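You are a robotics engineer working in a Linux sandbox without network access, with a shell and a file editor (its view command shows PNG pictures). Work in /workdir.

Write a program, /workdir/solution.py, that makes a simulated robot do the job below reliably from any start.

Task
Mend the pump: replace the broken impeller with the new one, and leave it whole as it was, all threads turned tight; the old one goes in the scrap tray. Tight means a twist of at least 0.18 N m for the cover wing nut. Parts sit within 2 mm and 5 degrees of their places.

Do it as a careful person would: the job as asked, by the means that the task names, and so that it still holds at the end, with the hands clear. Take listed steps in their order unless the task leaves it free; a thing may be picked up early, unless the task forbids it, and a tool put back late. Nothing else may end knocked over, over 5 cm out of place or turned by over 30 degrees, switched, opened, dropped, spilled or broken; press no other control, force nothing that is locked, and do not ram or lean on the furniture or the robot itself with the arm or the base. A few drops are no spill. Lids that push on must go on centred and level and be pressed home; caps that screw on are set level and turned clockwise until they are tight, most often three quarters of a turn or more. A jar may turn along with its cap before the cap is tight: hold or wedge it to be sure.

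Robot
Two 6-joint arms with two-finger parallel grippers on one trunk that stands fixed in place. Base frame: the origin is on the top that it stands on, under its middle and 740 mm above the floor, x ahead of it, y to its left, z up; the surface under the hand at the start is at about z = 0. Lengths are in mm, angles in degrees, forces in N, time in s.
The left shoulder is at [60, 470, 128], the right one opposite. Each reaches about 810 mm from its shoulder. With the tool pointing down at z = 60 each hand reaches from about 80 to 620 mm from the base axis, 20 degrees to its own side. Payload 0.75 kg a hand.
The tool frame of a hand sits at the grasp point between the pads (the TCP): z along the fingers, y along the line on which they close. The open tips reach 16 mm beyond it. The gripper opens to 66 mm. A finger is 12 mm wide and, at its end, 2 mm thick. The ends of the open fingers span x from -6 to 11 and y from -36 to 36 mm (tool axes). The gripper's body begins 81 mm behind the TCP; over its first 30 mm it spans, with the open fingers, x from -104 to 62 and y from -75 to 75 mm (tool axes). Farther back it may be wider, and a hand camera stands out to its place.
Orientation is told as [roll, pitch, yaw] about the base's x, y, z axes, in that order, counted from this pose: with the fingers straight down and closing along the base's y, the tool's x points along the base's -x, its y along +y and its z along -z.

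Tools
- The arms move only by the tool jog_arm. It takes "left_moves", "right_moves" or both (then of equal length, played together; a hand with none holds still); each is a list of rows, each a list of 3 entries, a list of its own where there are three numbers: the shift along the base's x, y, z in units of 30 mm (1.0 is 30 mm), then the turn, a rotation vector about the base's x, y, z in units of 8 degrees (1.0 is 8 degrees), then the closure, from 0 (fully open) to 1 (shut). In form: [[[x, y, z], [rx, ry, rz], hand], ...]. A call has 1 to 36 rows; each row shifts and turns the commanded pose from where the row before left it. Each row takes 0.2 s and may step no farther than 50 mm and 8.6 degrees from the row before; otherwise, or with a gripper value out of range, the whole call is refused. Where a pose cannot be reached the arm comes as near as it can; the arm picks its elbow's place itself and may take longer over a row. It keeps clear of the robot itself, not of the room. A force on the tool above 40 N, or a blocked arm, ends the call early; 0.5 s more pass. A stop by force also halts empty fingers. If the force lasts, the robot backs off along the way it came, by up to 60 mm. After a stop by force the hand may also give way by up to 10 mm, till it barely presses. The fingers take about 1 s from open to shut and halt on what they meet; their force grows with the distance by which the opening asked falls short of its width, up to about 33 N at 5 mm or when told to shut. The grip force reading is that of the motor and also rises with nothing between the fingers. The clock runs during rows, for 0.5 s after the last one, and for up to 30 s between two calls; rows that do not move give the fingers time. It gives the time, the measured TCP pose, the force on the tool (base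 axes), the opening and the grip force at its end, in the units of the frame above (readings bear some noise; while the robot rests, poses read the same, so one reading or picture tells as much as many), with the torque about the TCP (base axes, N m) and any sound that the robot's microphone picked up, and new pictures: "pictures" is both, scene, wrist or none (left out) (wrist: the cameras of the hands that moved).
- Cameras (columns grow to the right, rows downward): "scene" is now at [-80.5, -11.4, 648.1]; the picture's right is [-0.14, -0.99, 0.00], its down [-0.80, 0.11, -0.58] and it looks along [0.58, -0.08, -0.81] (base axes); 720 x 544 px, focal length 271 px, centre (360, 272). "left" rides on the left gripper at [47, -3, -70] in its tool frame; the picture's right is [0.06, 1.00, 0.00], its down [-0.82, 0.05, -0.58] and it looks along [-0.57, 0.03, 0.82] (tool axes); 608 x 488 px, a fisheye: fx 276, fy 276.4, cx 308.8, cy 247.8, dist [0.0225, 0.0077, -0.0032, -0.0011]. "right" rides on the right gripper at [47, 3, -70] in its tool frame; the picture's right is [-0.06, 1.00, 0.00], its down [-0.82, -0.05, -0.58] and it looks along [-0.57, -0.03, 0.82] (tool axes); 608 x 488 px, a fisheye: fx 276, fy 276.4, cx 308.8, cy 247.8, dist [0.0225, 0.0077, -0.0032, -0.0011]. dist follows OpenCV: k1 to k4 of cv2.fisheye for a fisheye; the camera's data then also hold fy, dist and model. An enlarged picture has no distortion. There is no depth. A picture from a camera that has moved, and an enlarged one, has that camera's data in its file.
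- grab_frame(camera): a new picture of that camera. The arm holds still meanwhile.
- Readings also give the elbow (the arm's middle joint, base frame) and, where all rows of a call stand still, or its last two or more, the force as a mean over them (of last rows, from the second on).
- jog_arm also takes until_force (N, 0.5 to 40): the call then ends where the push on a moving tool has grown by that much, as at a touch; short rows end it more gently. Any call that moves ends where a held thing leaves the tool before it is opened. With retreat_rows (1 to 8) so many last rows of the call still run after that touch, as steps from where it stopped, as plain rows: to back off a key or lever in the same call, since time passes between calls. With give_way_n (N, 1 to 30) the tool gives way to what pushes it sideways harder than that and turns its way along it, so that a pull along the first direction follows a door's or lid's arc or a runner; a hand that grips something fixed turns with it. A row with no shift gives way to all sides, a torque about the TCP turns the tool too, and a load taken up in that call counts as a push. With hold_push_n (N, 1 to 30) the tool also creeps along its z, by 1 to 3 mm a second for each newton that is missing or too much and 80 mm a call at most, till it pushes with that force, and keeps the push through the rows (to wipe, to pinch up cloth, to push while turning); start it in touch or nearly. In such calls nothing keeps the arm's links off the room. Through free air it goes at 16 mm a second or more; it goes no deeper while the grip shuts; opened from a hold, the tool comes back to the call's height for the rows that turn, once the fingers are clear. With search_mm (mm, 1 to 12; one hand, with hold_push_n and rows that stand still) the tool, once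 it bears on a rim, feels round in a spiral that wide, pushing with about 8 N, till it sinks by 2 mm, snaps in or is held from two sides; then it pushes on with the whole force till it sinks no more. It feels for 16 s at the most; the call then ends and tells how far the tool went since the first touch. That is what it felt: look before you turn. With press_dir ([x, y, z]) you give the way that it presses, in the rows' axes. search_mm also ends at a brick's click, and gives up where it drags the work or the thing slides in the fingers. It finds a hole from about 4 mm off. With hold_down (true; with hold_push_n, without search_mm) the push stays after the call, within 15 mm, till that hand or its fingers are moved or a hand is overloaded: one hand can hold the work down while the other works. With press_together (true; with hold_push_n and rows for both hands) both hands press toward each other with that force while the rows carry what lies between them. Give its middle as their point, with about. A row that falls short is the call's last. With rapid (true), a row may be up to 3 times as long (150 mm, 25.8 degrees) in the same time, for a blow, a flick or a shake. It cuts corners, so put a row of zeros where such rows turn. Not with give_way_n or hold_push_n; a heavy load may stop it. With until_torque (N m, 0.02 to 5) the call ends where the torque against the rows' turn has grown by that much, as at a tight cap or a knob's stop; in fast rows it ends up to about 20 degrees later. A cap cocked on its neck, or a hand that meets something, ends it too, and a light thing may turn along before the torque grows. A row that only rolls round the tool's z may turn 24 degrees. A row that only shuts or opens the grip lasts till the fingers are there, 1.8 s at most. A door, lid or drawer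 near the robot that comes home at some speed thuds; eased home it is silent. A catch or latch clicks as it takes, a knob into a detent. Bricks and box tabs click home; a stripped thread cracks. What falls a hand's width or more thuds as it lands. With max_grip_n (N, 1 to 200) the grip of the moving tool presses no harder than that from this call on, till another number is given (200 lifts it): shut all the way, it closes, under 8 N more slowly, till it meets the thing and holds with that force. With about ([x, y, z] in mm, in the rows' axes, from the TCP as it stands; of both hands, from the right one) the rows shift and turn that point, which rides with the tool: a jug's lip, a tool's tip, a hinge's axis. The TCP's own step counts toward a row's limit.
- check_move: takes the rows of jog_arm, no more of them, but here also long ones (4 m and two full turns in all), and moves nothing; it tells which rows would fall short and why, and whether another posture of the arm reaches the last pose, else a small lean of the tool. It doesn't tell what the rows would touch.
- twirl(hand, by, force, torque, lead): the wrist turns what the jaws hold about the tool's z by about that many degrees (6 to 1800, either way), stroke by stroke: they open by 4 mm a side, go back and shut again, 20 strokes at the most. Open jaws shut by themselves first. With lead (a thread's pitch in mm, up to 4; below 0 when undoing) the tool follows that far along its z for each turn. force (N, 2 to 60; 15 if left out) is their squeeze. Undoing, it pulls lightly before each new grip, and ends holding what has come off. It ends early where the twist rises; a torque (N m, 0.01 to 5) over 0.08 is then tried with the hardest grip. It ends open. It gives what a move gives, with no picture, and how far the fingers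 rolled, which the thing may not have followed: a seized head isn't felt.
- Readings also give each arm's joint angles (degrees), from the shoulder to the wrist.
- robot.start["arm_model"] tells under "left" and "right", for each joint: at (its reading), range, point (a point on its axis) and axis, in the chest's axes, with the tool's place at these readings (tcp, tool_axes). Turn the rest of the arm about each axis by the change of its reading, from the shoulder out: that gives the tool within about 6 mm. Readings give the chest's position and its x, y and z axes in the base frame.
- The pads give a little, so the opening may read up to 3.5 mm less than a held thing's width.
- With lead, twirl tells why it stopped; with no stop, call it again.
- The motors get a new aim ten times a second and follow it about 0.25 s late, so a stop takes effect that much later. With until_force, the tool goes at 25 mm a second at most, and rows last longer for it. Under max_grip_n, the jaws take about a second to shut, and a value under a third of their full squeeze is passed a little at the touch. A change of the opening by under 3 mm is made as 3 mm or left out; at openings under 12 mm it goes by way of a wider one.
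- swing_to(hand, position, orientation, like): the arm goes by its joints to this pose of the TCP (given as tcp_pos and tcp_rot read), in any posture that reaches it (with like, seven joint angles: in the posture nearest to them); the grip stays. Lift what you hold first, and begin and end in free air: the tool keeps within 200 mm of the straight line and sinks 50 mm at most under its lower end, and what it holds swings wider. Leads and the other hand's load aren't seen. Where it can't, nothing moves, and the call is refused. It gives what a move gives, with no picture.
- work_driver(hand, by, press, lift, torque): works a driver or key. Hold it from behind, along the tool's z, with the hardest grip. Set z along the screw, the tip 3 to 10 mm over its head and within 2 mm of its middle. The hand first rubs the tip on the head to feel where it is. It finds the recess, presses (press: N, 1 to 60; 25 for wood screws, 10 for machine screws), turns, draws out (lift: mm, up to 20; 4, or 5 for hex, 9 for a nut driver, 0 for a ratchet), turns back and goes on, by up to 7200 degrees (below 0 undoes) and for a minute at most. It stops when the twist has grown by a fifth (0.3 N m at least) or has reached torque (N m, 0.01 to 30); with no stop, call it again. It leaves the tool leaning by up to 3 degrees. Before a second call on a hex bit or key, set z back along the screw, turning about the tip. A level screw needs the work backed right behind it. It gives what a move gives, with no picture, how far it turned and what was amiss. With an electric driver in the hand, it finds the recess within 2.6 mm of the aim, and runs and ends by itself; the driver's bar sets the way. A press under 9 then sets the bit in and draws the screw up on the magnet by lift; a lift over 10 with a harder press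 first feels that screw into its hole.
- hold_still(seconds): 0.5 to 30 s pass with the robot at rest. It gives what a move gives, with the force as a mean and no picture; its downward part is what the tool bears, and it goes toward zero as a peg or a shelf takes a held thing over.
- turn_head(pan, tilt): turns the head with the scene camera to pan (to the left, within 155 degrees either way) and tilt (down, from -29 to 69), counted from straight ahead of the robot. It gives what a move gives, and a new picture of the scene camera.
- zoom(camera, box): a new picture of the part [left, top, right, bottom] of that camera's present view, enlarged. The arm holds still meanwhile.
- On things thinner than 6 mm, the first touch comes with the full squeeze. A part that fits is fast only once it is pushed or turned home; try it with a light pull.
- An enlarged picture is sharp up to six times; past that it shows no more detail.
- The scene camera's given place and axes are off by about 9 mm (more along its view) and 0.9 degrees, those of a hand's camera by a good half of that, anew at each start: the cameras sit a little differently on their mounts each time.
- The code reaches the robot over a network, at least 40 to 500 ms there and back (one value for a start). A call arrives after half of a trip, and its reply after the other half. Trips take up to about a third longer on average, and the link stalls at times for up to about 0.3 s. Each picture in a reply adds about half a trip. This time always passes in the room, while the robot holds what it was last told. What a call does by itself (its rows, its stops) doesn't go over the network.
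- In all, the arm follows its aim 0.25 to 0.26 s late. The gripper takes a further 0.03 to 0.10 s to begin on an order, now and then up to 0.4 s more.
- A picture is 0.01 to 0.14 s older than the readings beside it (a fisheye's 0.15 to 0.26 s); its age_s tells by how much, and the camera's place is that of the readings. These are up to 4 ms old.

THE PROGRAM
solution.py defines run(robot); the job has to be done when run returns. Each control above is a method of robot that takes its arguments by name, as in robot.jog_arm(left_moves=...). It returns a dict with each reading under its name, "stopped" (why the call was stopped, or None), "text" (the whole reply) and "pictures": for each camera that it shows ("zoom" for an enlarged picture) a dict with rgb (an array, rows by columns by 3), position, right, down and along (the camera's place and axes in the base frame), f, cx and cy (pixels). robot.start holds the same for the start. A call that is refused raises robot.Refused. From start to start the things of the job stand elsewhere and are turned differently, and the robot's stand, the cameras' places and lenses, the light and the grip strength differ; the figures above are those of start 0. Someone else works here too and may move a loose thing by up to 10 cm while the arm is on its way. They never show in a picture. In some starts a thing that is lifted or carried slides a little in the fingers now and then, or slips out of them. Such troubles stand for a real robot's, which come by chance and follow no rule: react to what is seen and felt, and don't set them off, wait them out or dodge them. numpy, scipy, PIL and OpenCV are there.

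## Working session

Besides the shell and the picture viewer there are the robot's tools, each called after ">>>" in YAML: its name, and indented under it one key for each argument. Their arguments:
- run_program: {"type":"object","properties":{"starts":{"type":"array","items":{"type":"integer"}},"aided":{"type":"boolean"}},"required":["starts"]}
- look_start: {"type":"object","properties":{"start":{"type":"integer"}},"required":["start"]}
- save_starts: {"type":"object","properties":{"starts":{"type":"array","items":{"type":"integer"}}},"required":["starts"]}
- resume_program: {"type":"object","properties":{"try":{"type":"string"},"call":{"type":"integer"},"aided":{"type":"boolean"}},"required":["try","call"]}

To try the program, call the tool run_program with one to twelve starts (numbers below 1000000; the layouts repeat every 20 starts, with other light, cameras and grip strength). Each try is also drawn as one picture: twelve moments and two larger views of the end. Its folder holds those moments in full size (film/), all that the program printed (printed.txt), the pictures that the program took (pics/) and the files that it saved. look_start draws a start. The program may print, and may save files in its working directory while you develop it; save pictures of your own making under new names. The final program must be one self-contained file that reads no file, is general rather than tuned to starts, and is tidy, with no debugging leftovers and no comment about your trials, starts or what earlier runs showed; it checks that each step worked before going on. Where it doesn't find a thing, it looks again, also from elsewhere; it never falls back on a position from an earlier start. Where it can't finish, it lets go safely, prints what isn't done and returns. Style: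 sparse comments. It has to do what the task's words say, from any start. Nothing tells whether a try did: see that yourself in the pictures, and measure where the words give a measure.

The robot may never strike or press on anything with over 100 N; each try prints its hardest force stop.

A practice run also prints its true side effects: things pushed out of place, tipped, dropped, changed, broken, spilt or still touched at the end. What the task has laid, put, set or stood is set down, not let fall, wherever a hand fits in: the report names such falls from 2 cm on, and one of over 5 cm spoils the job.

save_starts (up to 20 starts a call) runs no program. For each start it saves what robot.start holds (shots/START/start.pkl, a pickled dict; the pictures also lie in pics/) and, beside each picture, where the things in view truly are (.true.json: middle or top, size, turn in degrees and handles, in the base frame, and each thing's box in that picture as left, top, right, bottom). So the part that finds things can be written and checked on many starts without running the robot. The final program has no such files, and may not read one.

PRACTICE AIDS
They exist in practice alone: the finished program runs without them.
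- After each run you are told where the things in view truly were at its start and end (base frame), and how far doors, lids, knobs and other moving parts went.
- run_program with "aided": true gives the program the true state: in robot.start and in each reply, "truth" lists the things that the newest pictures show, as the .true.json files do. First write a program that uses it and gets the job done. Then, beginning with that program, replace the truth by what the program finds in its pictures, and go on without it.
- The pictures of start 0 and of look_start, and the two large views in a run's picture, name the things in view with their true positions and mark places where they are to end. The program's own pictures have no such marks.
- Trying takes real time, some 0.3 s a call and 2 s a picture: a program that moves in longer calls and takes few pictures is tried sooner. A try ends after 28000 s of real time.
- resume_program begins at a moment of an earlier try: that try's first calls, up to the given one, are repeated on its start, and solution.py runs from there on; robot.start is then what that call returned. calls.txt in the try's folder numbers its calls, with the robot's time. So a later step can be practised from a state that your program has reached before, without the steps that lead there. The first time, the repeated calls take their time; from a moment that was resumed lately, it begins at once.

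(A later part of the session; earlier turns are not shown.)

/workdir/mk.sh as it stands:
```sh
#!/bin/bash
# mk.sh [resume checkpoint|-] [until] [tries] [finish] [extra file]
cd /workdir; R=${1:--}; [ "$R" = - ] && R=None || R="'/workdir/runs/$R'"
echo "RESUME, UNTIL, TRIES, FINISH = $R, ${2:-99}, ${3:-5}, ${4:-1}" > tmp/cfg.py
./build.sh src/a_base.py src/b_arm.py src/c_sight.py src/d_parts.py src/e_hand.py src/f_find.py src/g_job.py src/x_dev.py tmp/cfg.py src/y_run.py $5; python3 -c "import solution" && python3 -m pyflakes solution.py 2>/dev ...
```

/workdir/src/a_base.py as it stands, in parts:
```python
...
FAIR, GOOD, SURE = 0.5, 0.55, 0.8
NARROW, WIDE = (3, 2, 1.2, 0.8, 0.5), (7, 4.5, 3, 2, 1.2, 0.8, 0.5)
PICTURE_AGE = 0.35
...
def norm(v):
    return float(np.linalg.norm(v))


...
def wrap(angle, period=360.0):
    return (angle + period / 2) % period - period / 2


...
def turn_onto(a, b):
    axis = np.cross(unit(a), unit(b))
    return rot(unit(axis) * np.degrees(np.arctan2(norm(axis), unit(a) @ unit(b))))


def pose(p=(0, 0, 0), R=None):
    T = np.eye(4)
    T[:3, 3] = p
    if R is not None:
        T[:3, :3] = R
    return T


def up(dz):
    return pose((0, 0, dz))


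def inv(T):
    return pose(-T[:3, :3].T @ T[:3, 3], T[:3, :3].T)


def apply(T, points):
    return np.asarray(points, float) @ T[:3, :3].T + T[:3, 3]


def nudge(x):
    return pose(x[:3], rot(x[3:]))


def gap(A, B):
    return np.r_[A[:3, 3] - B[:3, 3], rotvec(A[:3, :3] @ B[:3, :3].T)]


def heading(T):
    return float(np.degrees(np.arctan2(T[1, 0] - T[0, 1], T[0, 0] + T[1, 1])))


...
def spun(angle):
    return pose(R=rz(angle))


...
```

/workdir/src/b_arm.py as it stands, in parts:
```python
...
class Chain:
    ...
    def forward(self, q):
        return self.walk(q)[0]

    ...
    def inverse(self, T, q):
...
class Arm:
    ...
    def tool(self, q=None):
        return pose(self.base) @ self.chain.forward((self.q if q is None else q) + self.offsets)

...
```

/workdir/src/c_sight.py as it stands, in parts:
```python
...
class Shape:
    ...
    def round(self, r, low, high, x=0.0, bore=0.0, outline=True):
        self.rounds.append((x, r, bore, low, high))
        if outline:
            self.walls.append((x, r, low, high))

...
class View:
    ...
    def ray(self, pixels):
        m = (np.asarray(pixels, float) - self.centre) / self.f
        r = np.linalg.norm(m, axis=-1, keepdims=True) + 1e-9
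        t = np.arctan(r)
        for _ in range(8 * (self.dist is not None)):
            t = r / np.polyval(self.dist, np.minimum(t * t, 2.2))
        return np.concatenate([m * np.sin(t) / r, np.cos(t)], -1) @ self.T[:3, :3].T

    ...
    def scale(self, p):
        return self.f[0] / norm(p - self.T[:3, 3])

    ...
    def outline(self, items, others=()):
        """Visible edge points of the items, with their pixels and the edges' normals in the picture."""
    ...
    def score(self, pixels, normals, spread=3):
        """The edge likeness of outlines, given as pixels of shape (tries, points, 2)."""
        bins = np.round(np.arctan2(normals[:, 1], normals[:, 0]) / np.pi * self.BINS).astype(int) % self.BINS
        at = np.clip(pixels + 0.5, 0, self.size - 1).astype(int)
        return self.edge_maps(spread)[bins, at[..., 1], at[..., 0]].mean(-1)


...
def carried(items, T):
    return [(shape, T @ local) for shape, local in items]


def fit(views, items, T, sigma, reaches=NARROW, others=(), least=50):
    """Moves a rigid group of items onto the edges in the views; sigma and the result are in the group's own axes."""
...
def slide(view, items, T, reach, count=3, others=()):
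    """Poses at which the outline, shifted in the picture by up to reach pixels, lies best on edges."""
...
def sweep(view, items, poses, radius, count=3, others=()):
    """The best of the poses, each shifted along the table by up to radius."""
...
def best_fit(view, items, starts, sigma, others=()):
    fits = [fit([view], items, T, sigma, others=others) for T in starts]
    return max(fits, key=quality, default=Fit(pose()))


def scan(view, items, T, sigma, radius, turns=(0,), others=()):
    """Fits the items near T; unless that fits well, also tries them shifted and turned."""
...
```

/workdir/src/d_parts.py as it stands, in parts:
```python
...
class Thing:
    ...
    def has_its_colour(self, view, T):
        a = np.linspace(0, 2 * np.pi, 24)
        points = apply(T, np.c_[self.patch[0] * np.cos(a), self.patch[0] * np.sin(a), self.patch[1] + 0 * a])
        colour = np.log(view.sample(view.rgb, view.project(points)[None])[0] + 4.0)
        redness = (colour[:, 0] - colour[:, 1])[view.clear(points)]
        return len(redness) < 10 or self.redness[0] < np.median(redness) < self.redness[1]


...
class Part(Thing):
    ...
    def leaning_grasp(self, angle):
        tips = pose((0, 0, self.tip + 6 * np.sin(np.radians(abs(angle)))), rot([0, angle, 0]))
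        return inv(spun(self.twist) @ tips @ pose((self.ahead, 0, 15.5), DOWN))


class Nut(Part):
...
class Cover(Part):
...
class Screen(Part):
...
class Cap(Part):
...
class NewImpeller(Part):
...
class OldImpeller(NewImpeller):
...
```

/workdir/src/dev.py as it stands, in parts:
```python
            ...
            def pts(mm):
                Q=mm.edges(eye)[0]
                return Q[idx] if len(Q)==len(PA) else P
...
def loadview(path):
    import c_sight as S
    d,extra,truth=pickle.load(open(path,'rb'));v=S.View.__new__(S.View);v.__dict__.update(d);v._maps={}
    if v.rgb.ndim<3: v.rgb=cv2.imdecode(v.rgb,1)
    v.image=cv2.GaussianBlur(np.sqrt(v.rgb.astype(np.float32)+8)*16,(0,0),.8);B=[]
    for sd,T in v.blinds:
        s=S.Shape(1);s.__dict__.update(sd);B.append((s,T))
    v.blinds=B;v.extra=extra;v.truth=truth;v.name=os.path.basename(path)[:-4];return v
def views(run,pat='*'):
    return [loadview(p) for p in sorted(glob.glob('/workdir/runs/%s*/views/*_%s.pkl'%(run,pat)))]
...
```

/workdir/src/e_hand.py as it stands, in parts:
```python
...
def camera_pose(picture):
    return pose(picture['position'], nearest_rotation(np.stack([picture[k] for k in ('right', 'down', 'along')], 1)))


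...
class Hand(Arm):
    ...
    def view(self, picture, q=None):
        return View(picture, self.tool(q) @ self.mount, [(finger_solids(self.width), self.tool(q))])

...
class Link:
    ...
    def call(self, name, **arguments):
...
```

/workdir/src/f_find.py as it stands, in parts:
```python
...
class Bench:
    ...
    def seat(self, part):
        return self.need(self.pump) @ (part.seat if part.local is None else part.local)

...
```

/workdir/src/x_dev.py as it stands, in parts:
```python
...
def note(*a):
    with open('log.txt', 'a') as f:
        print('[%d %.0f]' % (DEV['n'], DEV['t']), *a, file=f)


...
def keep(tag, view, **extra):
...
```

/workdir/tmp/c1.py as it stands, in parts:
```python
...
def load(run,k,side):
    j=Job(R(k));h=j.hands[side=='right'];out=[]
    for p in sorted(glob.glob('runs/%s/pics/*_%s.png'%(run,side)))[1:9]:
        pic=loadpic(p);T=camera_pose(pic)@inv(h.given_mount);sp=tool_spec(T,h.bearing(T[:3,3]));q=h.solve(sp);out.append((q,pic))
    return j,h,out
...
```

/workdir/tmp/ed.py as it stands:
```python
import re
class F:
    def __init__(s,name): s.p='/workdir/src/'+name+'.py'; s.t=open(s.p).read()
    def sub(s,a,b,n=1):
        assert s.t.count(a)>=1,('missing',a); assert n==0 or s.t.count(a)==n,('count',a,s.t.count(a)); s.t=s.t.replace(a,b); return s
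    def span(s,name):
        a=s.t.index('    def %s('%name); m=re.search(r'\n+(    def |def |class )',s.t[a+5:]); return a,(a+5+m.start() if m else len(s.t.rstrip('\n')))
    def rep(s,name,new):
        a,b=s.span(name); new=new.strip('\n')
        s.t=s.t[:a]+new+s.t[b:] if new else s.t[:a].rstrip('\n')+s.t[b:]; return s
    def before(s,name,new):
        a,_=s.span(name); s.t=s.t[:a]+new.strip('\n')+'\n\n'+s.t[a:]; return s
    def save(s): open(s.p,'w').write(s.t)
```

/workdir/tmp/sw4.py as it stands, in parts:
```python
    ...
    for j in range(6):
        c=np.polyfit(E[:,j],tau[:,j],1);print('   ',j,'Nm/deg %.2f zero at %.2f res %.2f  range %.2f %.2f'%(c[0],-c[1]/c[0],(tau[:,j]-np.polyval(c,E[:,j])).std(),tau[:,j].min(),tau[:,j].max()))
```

View /workdir/tmp/a.jpg

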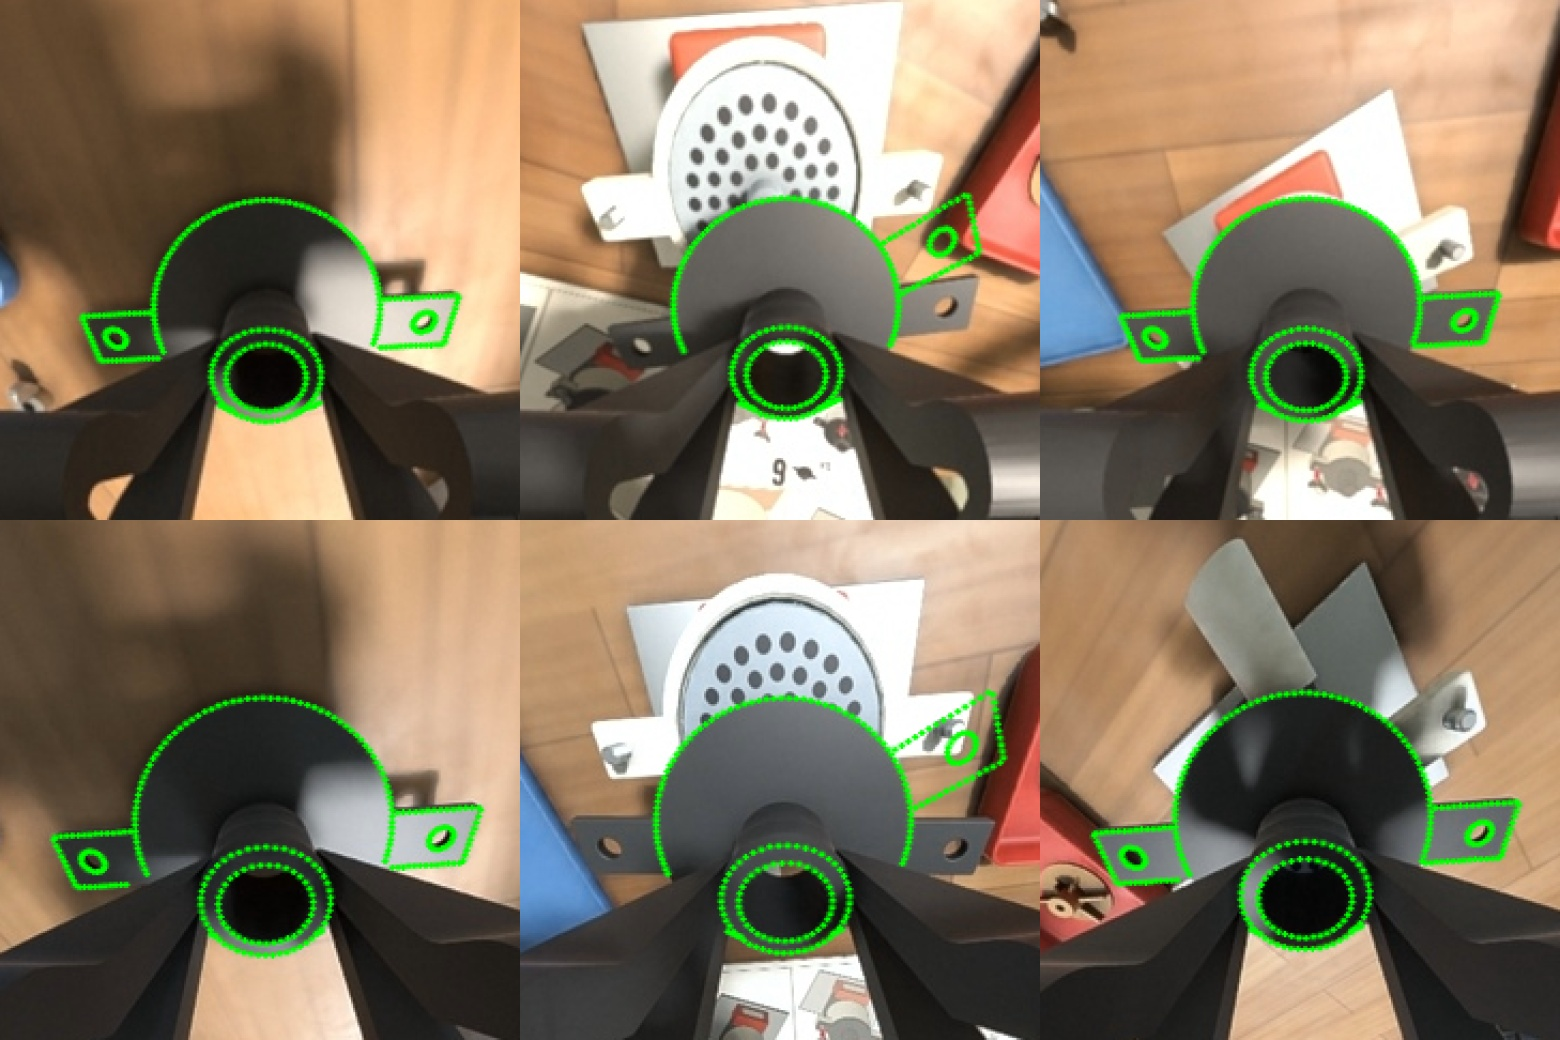

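```bash
cd /workdir && nproc; grep -n "slide(" src/*.py | grep -v "^src/dev"; cat > tmp/e1.py <<'E'
from ed import F
e=F('e_hand')
e.sub("self.mount = self.given_mount = inv(self.chain.forward(self.q))","self.mount = self.given_mount = inv(self.chain.forward(self.q))")
e.rep('snapshot','''
    def read(self, reply):
        super().read(reply)
        self.last_place = None

    def snapshot(self, call='grab_frame', **arguments):
        """A picture of the hand's camera, whose place tells how far the arm has crept since the picture before."""
        time.sleep(PICTURE_AGE)
        picture, = self.link.call(call, camera=self.side, **arguments)['pictures'].values()
        if self.last_place is not None:
            before = self.tool()
            self.q = self.chain.inverse(camera_pose(picture) @ inv(self.last_place) @ self.chain.forward(self.q), self.q)
            note('crept', gap(self.tool(), before))
        self.last_place = camera_pose(picture)
        return picture
''')
e.save()

c=F('c_sight')
a=c.t.index('def slide(');b=c.t.index('def sweep(')
c.t=c.t[:a]+'''def slide(view, items, poses, reach, least, count=8):
    """The best of the poses, each shifted in the picture by up to reach pixels."""
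    shifts, tries = np.array(list(itertools.product(np.linspace(-reach, reach, 13), repeat=2))), []
    for T in poses:
        _, pixels, normals = view.outline(carried(items, T))
        if len(pixels) > 10:
            scores = view.score(pixels + shifts[:, None], normals, 5) * min(len(pixels) / least, 1)
            turn = turn_onto(*view.ray(pixels.mean(0) + np.array([(0, 0), shifts[scores.argmax()]])))
            tries.append((scores.max(), pose(view.T[:3, 3] - turn @ view.T[:3, 3], turn) @ T))
    return [T for _, T in sorted(tries, key=lambda one: -one[0])[:count]]


'''+c.t[b:]
c.sub('''def best_fit(view, items, starts, sigma, others=()):
    fits = [fit([view], items, T, sigma, others=others) for T in starts]
''','''def best_fit(view, items, starts, sigma, others=(), least=50):
    fits = [fit([view], items, T, sigma, NARROW, others, least) for T in starts]
''')
c.save()

f=F('f_find')
a=f.t.index("        found = fit([view], items, tool, [3, 2, 2, 0.7, 2, 6])");b=f.t.index("        keep('held'")
f.t=f.t[:a]+'''        found = fit_held(view, part, tool, hand.grasp)
'''+f.t[b:]
f.sub("tool, items = hand.tool(), carried(part.items(), hand.grasp)","tool = hand.tool()")
f.sub('''class Bench:''','''def fit_held(view, part, tool, grasp):
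    """Fits a held part; unless that fits well, also tries it turned, and then swung and slid out in the fingers."""
    items, span = carried(part.items(), grasp), min(part.period / 2, 30)
    least = 0.9 * len(view.outline(carried(items, tool))[0])
    found = fit([view], items, tool, [3, 2, 2, 0.7, 2, 6], least=least)
    turns = np.linspace(-span, span, 2 * round(span * max(part.radius, 25) / 230) + 1)
    for swings, slips, margin in (([0], [0], 0), ((0, -7, 7, -15, 15, -25, 25), (0, 5, 10, 15), 0.08)):
        if found.quality < SURE:
            guesses = [tool @ nudge([0, 0, 12, 0, swing, 0]) @ up(slip - 12) @ grasp @ spun(turn) @ inv(grasp)
                       for swing, slip, turn in itertools.product(swings, slips, turns) if slip < part.height - part.tip]
            starts = slide(view, items, guesses, 5 * view.scale((tool @ grasp)[:3, 3]), least)
            better = best_fit(view, items, [found.T] + starts, [3, 2, 3, 0.7, 3, 8], least=least)
            found = better if better.quality > found.quality + margin else found
    return found


class Bench:''')
f.save()
E
python3 tmp/e1.py; ./mk.sh - 99 5 1; cat > tmp/h1.py <<'E'
from c1 import *
from multiprocessing import Pool
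import time
P={c.__name__:c() for c in (Nut,Cover,Screen,Cap,OldImpeller,NewImpeller)}
def work(f):
    v=loadview(f);e=v.extra;p=P[e['thing']];t=time.process_time()
    r=fit_held(v,p,e['tool'],e['grasp']);T=r.T@e['grasp']
    d=gap(inv(e['tool'])@T@up(p.height/2),inv(e['tool'])@e['T']@up(p.height/2));d[5]=wrap(d[5],p.period)
    return f,e['thing'],e['quality'],r.quality,d,gap(inv(e['tool'])@T,e['grasp']),time.process_time()-t,T
fs=sorted(glob.glob('runs/03[68]*/views/*_held.pkl')+glob.glob('runs/04[03]*/views/*_held.pkl'))
with Pool(6) as p: res=p.map(work,fs,4)
pickle.dump(res,open('tmp/h1.pkl','wb'))
for k in P:
    r=[x for x in res if x[1]==k];print(k,len(r),'q old %.2f new %.2f min %.2f'%(np.mean([x[2] for x in r]),np.mean([x[3] for x in r]),min(x[3] for x in r)),'t %.1f max %.1f'%(np.mean([x[6] for x in r]),max(x[6] for x in r)))
for f,k,q0,q1,d,g,t,T in res:
    if norm(d[:3])>1.2 or norm(d[3:])>2.5 or q1<.58: print(f[5:-9].replace('/views',''),k,'%.2f %.2f'%(q0,q1),d.round(1),g.round(1))
E
time python3 tmp/h1.py | sed -E 's/ +/ /g'
```

```text
2
src/c_sight.py:237:def slide(view, items, T, reach, count=3, others=()):
src/f_find.py:136:                starts = [found.T] + guesses + [T for guess in guesses for T in slide(view, items, guess, reach, 1)]multiprocessing.pool.RemoteTraceback: 
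"""
Traceback (most recent call last):
  File "/workdir/tmp/h1.py", line 7, in work
    r=fit_held(v,p,e['tool'],e['grasp']);T=r.T@e['grasp']
                   ~^^^^^^^^
KeyError: 'tool'
"""

The above exception was the direct cause of the following exception:

Traceback (most recent call last):
  File "/workdir/tmp/h1.py", line 11, in <module>
    with Pool(6) as p: res=p.map(work,fs,4)
                           ~~~~~^^^^^^^^^^^
KeyError: 'tool'

real	1m19.481s
user	2m25.616s
sys	0m3.515s
```

```bash
cd /workdir && sed -i "s/glob.glob('runs\/03\[68\]\*\/views\/\*_held.pkl')/glob.glob('runs\/038*\/views\/*_held.pkl')/; s/Pool(6)/Pool(2)/" tmp/h1.py && time python3 tmp/h1.py | sed -E 's/ +/ /g'
```

```text
Nut 223 q old 0.92 new 0.92 min 0.75 t 0.1 max 0.9
Cover 132 q old 0.84 new 0.84 min 0.69 t 0.3 max 1.7
Screen 131 q old 0.85 new 0.86 min 0.75 t 0.3 max 1.7
Cap 149 q old 0.92 new 0.91 min 0.69 t 0.1 max 0.7
OldImpeller 84 q old 0.87 new 0.87 min 0.68 t 0.1 max 0.5
NewImpeller 89 q old 0.86 new 0.86 min 0.71 t 0.2 max 1.1
040_start72/0472 Cap 0.90 0.69 [ 0.8 0.1 -1.1 0.3 -4.6 0.1] [-0.3 -0. 0.8 0.3 -4.9 0.2]
043_start81/0573 Cover 0.66 0.77 [-0. 0. -0.2 0.1 0.1 22.9] [ 0.5 -0.1 1. 0.2 0.4 -4.4]
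043_start83/0580 Cover 0.72 0.79 [-0. 0. 0. -0.2 0. 31.4] [-0. -0.1 1. 0. -0. 4.2]
043_start84/0369 Cover 0.36 0.84 [-3.8 -3.5 11.3 2.7 -2.9 2.3] [-2.1 -0.3 14.5 -0.2 -2.5 -4.2]
043_start84/0386 Cover 0.54 0.92 [-1.8 -1.7 5.4 1.6 -1.2 1.1] [ 0.5 -0.4 12.3 -0.2 0.4 -5.6]
real	1m11.089s
user	2m11.373s
sys	0m2.802s
```

```bash
cd /workdir && cat > tmp/h2.py <<'E'
from c1 import *
from multiprocessing import Pool
import time
P={c.__name__:c() for c in (Nut,Cover,Screen,Cap,OldImpeller,NewImpeller)}
def work(a):
    i,(f,k,q0,q1,d,g,t,T)=a
    if q1<q0-.05: return None
    v=loadview(f);e=v.extra;p=P[k];t=time.process_time();rng=np.random.default_rng(i);big=i%2
    true=inv(e['tool'])@T
    x=np.r_[rng.normal()*1.3,0,0,0,0,0];slip=rng.uniform(-1,min(14,p.height-p.tip-3) if big else 3);sw=rng.uniform(-1,1)*(20 if big else 3);turn=rng.uniform(-1,1)*(25 if big else 8)
    prior=inv(nudge(x)@nudge([0,0,12,0,sw,0])@up(slip-12))@true@spun(-turn)
    r=fit_held(v,p,e['tool'],prior);T2=r.T@prior
    d=gap(inv(e['tool'])@T2@up(p.height/2),true@up(p.height/2));d[5]=wrap(d[5],p.period) if p.period>1 else 0
    return f,k,big,q1,r.quality,d,np.array([x[0],slip,sw,turn]),time.process_time()-t
src=pickle.load(open('tmp/h1.pkl','rb'))[::3]
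with Pool(2) as p: res=[r for r in p.map(work,list(enumerate(src)),4) if r]
bad=lambda d:norm(d[:3])>1.3 or norm(d[3:])>3
for k in P:
  for big in (0,1):
    r=[x for x in res if x[1]==k and x[2]==big];print(k,big,len(r),'wrong&accepted',sum(bad(x[5]) and x[4]>GOOD for x in r),'rejected',sum(x[4]<=GOOD for x in r),'t %.1f'%np.mean([x[7] for x in r]))
for f,k,big,q0,q1,d,x,t in res:
    if bad(d): print(f[5:-9].replace('/views',''),k,big,'%.2f %.2f'%(q0,q1),d.round(1),x.round(1))
E
time python3 tmp/h2.py | sed -E 's/ +/ /g'
```

```text
Nut 0 39 wrong&accepted 2 rejected 0 t 0.1
Nut 1 36 wrong&accepted 0 rejected 0 t 0.6
Cover 0 22 wrong&accepted 0 rejected 0 t 0.4
Cover 1 20 wrong&accepted 0 rejected 0 t 1.4
Screen 0 18 wrong&accepted 0 rejected 0 t 0.5
Screen 1 24 wrong&accepted 0 rejected 0 t 1.0
Cap 0 25 wrong&accepted 0 rejected 0 t 0.1
Cap 1 24 wrong&accepted 2 rejected 0 t 0.3
OldImpeller 0 17 wrong&accepted 0 rejected 0 t 0.1
OldImpeller 1 12 wrong&accepted 0 rejected 0 t 0.3
NewImpeller 0 13 wrong&accepted 0 rejected 0 t 0.3
NewImpeller 1 15 wrong&accepted 0 rejected 0 t 0.7
040_start69/0463 Cap 1 0.80 0.85 [-0. -0. 0.1 6.6 -0.9 0. ] [ 1.3 4.4 1.8 16.1]
040_start70/0375 Cap 1 0.82 0.69 [ 0.7 -0.1 -0.7 -0.8 -6.3 0. ] [-0.3 1.7 13. 4. ]
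040_start77/1054 Nut 0 0.83 0.80 [-0.7 -0. 1.2 -0.6 -2.2 -0.6] [-0.8 -0.3 1.2 -4.3]
043_start85/0811 Nut 0 0.92 0.98 [ 0. -0.1 0. -2. -6.5 -1.3] [-0.6 0.8 -1. 2.5]
real	1m4.231s
user	2m1.642s
sys	0m2.590s
```

```bash
cd /workdir && diff -rq src old/src_ctx7a; sed -n 1,22p src/f_find.py; grep -n "def snapshot" -A12 src/e_hand.py; grep -n "def recover" -A20 src/g_job.py
```

```text
Files src/b_arm.py and old/src_ctx7a/b_arm.py differ
Files src/c_sight.py and old/src_ctx7a/c_sight.py differ
Files src/d_parts.py and old/src_ctx7a/d_parts.py differ
Files src/e_hand.py and old/src_ctx7a/e_hand.py differ
Files src/f_find.py and old/src_ctx7a/f_find.py differ
Files src/g_job.py and old/src_ctx7a/g_job.py differ
from e_hand import *


def fit_held(view, part, tool, grasp):
    """Fits a held part; unless that fits well, also tries it turned, and then swung and slid out in the fingers."""
    items, span = carried(part.items(), grasp), min(part.period / 2, 30)
    least = 0.9 * len(view.outline(carried(items, tool))[0])
    found = fit([view], items, tool, [3, 2, 2, 0.7, 2, 6], least=least)
    turns = np.linspace(-span, span, 2 * round(span * max(part.radius, 25) / 230) + 1)
    for swings, slips, margin in (([0], [0], 0), ((0, -7, 7, -15, 15, -25, 25), (0, 5, 10, 15), 0.08)):
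        if found.quality < SURE:
            guesses = [tool @ nudge([0, 0, 12, 0, swing, 0]) @ up(slip - 12) @ grasp @ spun(turn) @ inv(grasp)
                       for swing, slip, turn in itertools.product(swings, slips, turns) if slip < part.height - part.tip]
            starts = slide(view, items, guesses, 5 * view.scale((tool @ grasp)[:3, 3]), least)
            better = best_fit(view, items, [found.T] + starts, [3, 2, 3, 0.7, 3, 8], least=least)
            found = better if better.quality > found.quality + margin else found
    return found


class Bench:
    """What is known of the things on the table, and the ways to find them."""

35:    def snapshot(self, call='grab_frame', **arguments):
36-        """A picture of the hand's camera, whose place tells how far the arm has crept since the picture before."""
37-        time.sleep(PICTURE_AGE)
38-        picture, = self.link.call(call, camera=self.side, **arguments)['pictures'].values()
39-        if self.last_place is not None:
40-            before = self.tool()
41-            self.q = self.chain.inverse(camera_pose(picture) @ inv(self.last_place) @ self.chain.forward(self.q), self.q)
42-            note('crept', gap(self.tool(), before))
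43-        self.last_place = camera_pose(picture)
44-        return picture
45-
46-    def look(self):
47-        return self.view(self.snapshot())
440:    def recover(self):
441-        """After a mishap: notes what has been dropped, lets go of what is fixed, and comes clear."""
442-        for hand in sorted(self.hands, key=lambda hand: bool(hand.way_back)):
443-            part = hand.part
444-            if part and part.local is None:
445-                hand.jaws(0)
446-                if hand.width < part.width - 5:
447-                    part.T, part.lost, hand.part = upright(hand.tool()[:3, 3] * [1, 1, 0]), True, None
448-            else:
449-                hand.part = None
450-            if hand.way_back:
451-                hand.park()
452-            elif hand.spec()[2] < 170:
453-                hand.ease()
454-                if not hand.part and hand.opening == 0:
455-                    hand.jaws(hand.width + 14)
456-                hand.rise(175 - hand.spec()[2])
457-
458-    def persist(self, step, part, tries=5):
459-        for attempt in range(tries):
460-            try:
```

```bash
cd /workdir && cat tmp/xi.py; cat runs/043_start86/printed.txt | head; ls runs | tail -5
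```

```text
import random
INJ = {}
_persist, _stance, _clearance, _outlooks, _travel, _grip, _hunt = Job.persist, Bench.stance, Bench.clearance, Bench.outlooks, Hand.travel, Job.grip, Bench.hunt
class Enough(Exception): pass
def persist(self, step, part, tries=5):
    if not INJ:
        rng = INJ['rng'] = random.Random(repr(self.link.robot.start['left_tcp_pos']))
        INJ.update(k=-1, drop=rng.choice((7, 8, 9, 10, 11, 12, 12, 99, 99, 99)), frac=rng.choice((0, 0, .3, .6)))
        top = min(INJ['drop'], 12)
        INJ.update(lean=rng.randint(7, top), wrist=rng.randint(7, top), pump=rng.randint(1, top), tilt=rng.choice((10, 20)))
        note('INJ', {k: v for k, v in INJ.items() if k != 'rng'})
    INJ['k'] += 1
    k, rng = INJ['k'], INJ['rng']
    a = rng.uniform(0, 6.28); d = np.array([np.cos(a), np.sin(a), 0])
    if k == INJ['pump']:
        self.pump.T = upright(self.pump.T[:3, 3] + 70 * d, heading(self.pump.T) + 15); note('INJ pump', d)
    if k == INJ['wrist'] and k < 13:
        part.T = pose(70 * d) @ part.T; part.lost = True; INJ['blind'] = True; note('INJ wrist', part.name)
    INJ['leaning'] = k == INJ['lean']
    try:
        return _persist(self, step, part, 7 if k < 13 else tries)
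    except Enough:
        print('gave up'); return False
def hunt(self, thing):
    try: _hunt(self, thing)
    except Failed as e:
        if 'cannot be found' in str(e):
            note('NOT FOUND', thing.name)
            if not INJ.get('blind'): raise Enough()
        raise
    finally: INJ['blind'] = False
def stance(self, hand, part, near):
    INJ['in'] = INJ['leaning']; t = time.time()
    try:
        s = _stance(self, hand, part, near); note('stance', s, '%.1f s' % (time.time() - t)); return s
    finally: INJ['in'] = False
def clearance(self, hand, part, spec):
    c = _clearance(self, hand, part, spec)
    return min(c, -40) if INJ.get('in') and norm(spec[3:5]) < INJ['tilt'] else c
def grip(self, hand, part, T, goal):
    _grip(self, hand, part, T, goal); INJ['leaning'] = False
def outlooks(self):
    for camera, view in _outlooks(self):
        if camera is not self.head or not INJ.get('blind'): yield camera, view
def travel(self, goal, skyline=160.0):
    if self.part and INJ['k'] == INJ['drop'] and goal[2] > 120 and self.spec()[2] < 100:
        INJ['drop'] = 99; here = self.spec()
        if INJ['frac']: _travel(self, np.r_[(here + INJ['frac'] * (goal - here))[:2], 180, here[3:]])
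        else: self.rise(20)
        note('INJ drop', self.part.name, self.spec()); self.jaws(self.part.opening); self.opening = 0
        raise Stopped('dropped')
    _travel(self, goal, skyline)
Job.persist, Bench.stance, Bench.clearance, Bench.outlooks, Hand.travel, Job.grip, Bench.hunt = persist, stance, clearance, outlooks, travel, grip, hunt
Trouble: the wing nut is not to be seen on its stud
Trouble: the wing nut is not to be seen on its stud
Trouble: the wing nut is not to be seen on its stud
043_start84
043_start85
043_start86
043_start87
043_start97
```

```bash
cd /workdir && cat > tmp/t5.py <<'E'
from c1 import *
p=Cover()
for r in ('043_start81','043_start80','043_start84','043_start85'):
  v=[v for v in views(r,'held') if v.extra['thing']=='Cover'][-1];e=v.extra
  out=[]
  for tip in (20,15,12):
    p.tip=tip;g=p.leaning_grasp(0);row=[]
    for turn in (-5,0,5):
        T=e['tool']@g@spun(turn);pts=apply(inv(T),v.outline([(p.shape,T)])[0])
        hole=np.abs(np.hypot(np.abs(pts[:,0])-60,pts[:,1])-3.93)<.1
        row.append('%d/%d+%d'%((np.abs(pts[:,0])>44).sum(),(hole&(pts[:,0]>0)).sum(),(hole&(pts[:,0]<0)).sum()))
    out.append('tip %d: %s'%(tip,' '.join(row)))
  print(r,' | '.join(out))
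E
python3 tmp/t5.py
cat > tmp/t6.py <<'E'
from c1 import *
from multiprocessing import Pool
import re
P=dict(nut=Nut(60),cover=Cover(),screen=Screen(),cap=Cap(),old=OldImpeller(),new=NewImpeller())
def work(r):
    steps={int(l.split()[3]):int(l[1:].split()[0]) for l in open(r+'/log.txt') if '] STEP' in l};out=[]
    fs=sorted(glob.glob(r+'/views/*_pump.pkl'))
    def first(step,k=0):
        c=[f for f in fs if steps.get(step,1e9)<int(os.path.basename(f)[:4])<=steps.get(step+1,1e9)]
        return loadview(c[k]) if c else None
    for name,step,k,there in (('cover',3,0,1),('cover',4,0,0),('screen',4,0,1),('screen',5,0,0),('cap',5,0,1),('cap',6,0,0),('old',6,0,1),('old',7,0,0),('new',7,0,0),('nut',3,0,0)):
        v=first(step,k);p=P[name]
        if v is None: continue
        qs=[]
        for h in (0,p.entry):
            f=scan(v,p.items(),v.extra['T']@p.seat@up(h),(3,3,4,4,4,8),.3*p.radius,wrap(p.turns(),p.period))
            qs.append(f.quality*p.has_its_colour(v,f.T))
        out.append((name,there,*qs))
    return out
with Pool(2) as p: res=sum(p.map(work,sorted(glob.glob('runs/038_*')+glob.glob('runs/040_*'))),[])
for key in sorted({x[:2] for x in res}):
    q=np.array([x[2:] for x in res if x[:2]==key]);print(key,len(q),'seat',np.percentile(q[:,0],[0,50,100]),'entry',np.percentile(q[:,1],[0,50,100]))
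E
time python3 tmp/t6.py
```

```text
043_start81 tip 20: 106/20+20 111/20+20 104/20+20 | tip 15: 103/20+20 107/20+20 101/20+20 | tip 12: 102/20+20 105/20+20 100/20+20
043_start80 tip 20: 99/20+20 106/20+20 102/20+20 | tip 15: 98/20+20 102/20+20 99/20+20 | tip 12: 98/20+20 98/20+20 98/20+20
043_start84 tip 20: 99/20+20 105/20+20 100/20+20 | tip 15: 98/20+20 100/20+20 98/20+20 | tip 12: 97/20+20 97/20+20 97/20+20
043_start85 tip 20: 109/20+20 112/20+20 109/20+20 | tip 15: 107/20+20 112/20+20 106/20+20 | tip 12: 105/20+20 110/20+20 105/20+20
('cap', 0) 24 seat [0.   0.   0.64] entry [0.   0.   0.65]
('cap', 1) 24 seat [0.   0.77 0.87] entry [0.   0.77 0.86]
('cover', 0) 24 seat [0.24 0.6  0.67] entry [0.24 0.28 0.37]
('cover', 1) 24 seat [0.25 0.81 0.88] entry [0.26 0.33 0.38]
('new', 0) 23 seat [0.31 0.35 0.39] entry [0.27 0.47 0.56]
('nut', 0) 24 seat [0.35 0.41 0.51] entry [0.23 0.35 0.44]
('old', 0) 23 seat [0.   0.   0.51] entry [0.  0.  0.7]
('old', 1) 24 seat [0.   0.84 0.88] entry [0.   0.58 0.74]
('screen', 0) 24 seat [0.15 0.35 0.42] entry [0.16 0.38 0.43]
('screen', 1) 24 seat [0.2  0.96 0.98] entry [0.18 0.96 0.98]
real	0m58.880s
user	1m50.182s
sys	0m3.172s
```

```bash
cd /workdir && cat > tmp/t7.py <<'E'
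from c1 import *
import re
num=lambda s:[float(x) for x in re.findall(r'-?\d+\.?\d*(?:e-?\d+)?',s)]
for pat in sys.argv[1:]:
    D=[];W=[];M=[]
    for r in sorted(glob.glob('runs/%s_*'%pat)):
        for l in open(r+'/log.txt'):
            if '] stroke' in l: n=num(l.split('stroke')[1]);D.append(np.hypot(n[2],n[3]));W.append(n[1])
        Ts=[pickle.load(open(f,'rb'))[1] for f in sorted(glob.glob(r+'/views/*_pump.pkl'))];Ts=[e['T'] for e in Ts if e['quality']>.55]
        M.append('%.0f/%.0f'%(norm((Ts[-1]-Ts[0])[:2,3]),wrap(heading(Ts[-1])-heading(Ts[0]),180)))
    D=np.array(D);W=np.array(W);print(pat,len(D),'drift pct',np.percentile(D,[50,90,97,99,100]),'>3.5',(D>3.5).sum(),'width off',(np.abs(W-14.3)>1).sum(),'\n  pump',' '.join(M))
E
python3 tmp/t7.py 036 038 040 043
```

```text
036 545 drift pct [0.47 1.42 1.89 2.23 3.21] >3.5 0 width off 0 
  pump 2/0 2/1 3/-1 1/-0 1/2 0/-0 1/0 1/0 5/2 1/-1 7/8 2/1
038 549 drift pct [0.57 1.45 2.08 2.47 3.01] >3.5 0 width off 1 
  pump 3/2 2/-0 2/-1 1/-0 4/0 1/-0 1/0 3/0 5/-1 4/-2 3/1 5/3
040 474 drift pct [0.57 1.39 1.82 2.31 3.44] >3.5 0 width off 0 
  pump 2/-0 1/-1 2/-0 2/1 3/-1 1/0 5/3 0/-0 1/0 3/2 1/-1 3/2
043 539 drift pct [ 1.88  3.45  5.29  7.31 13.92] >3.5 54 width off 9 
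  pump 20/-14 13/-1 5/-1 8/1 1/0 18/-0 5/0 23/15 7/6 45/-2 5/2 12/-12
```

```bash
cd /workdir; ls; wc -l src/*; cat mk.sh; cat build.sh
```

```text
b.sh
build.sh
lg
mk.sh
old
pics
runs
shots
solution.py
src
start0
tmp
  107 src/a_base.py
  239 src/b_arm.py
  283 src/c_sight.py
  223 src/d_parts.py
   94 src/dev.py
  226 src/e_hand.py
  220 src/f_find.py
  485 src/g_job.py
   21 src/kin0.py
  104 src/vis0.py
   69 src/x_dev.py
   20 src/y_run.py
 2091 total
#!/bin/bash
# mk.sh [resume checkpoint|-] [until] [tries] [finish] [extra file]
cd /workdir; R=${1:--}; [ "$R" = - ] && R=None || R="'/workdir/runs/$R'"
echo "RESUME, UNTIL, TRIES, FINISH = $R, ${2:-99}, ${3:-5}, ${4:-1}" > tmp/cfg.py
./build.sh src/a_base.py src/b_arm.py src/c_sight.py src/d_parts.py src/e_hand.py src/f_find.py src/g_job.py src/x_dev.py tmp/cfg.py src/y_run.py $5; python3 -c "import solution" && python3 -m pyflakes solution.py 2>/dev/null | head
#!/bin/bash
# usage: build.sh files... -> solution.py
cat "$@" | grep -v '^from [a-z0-9_]* import \*' > /workdir/solution.py
```

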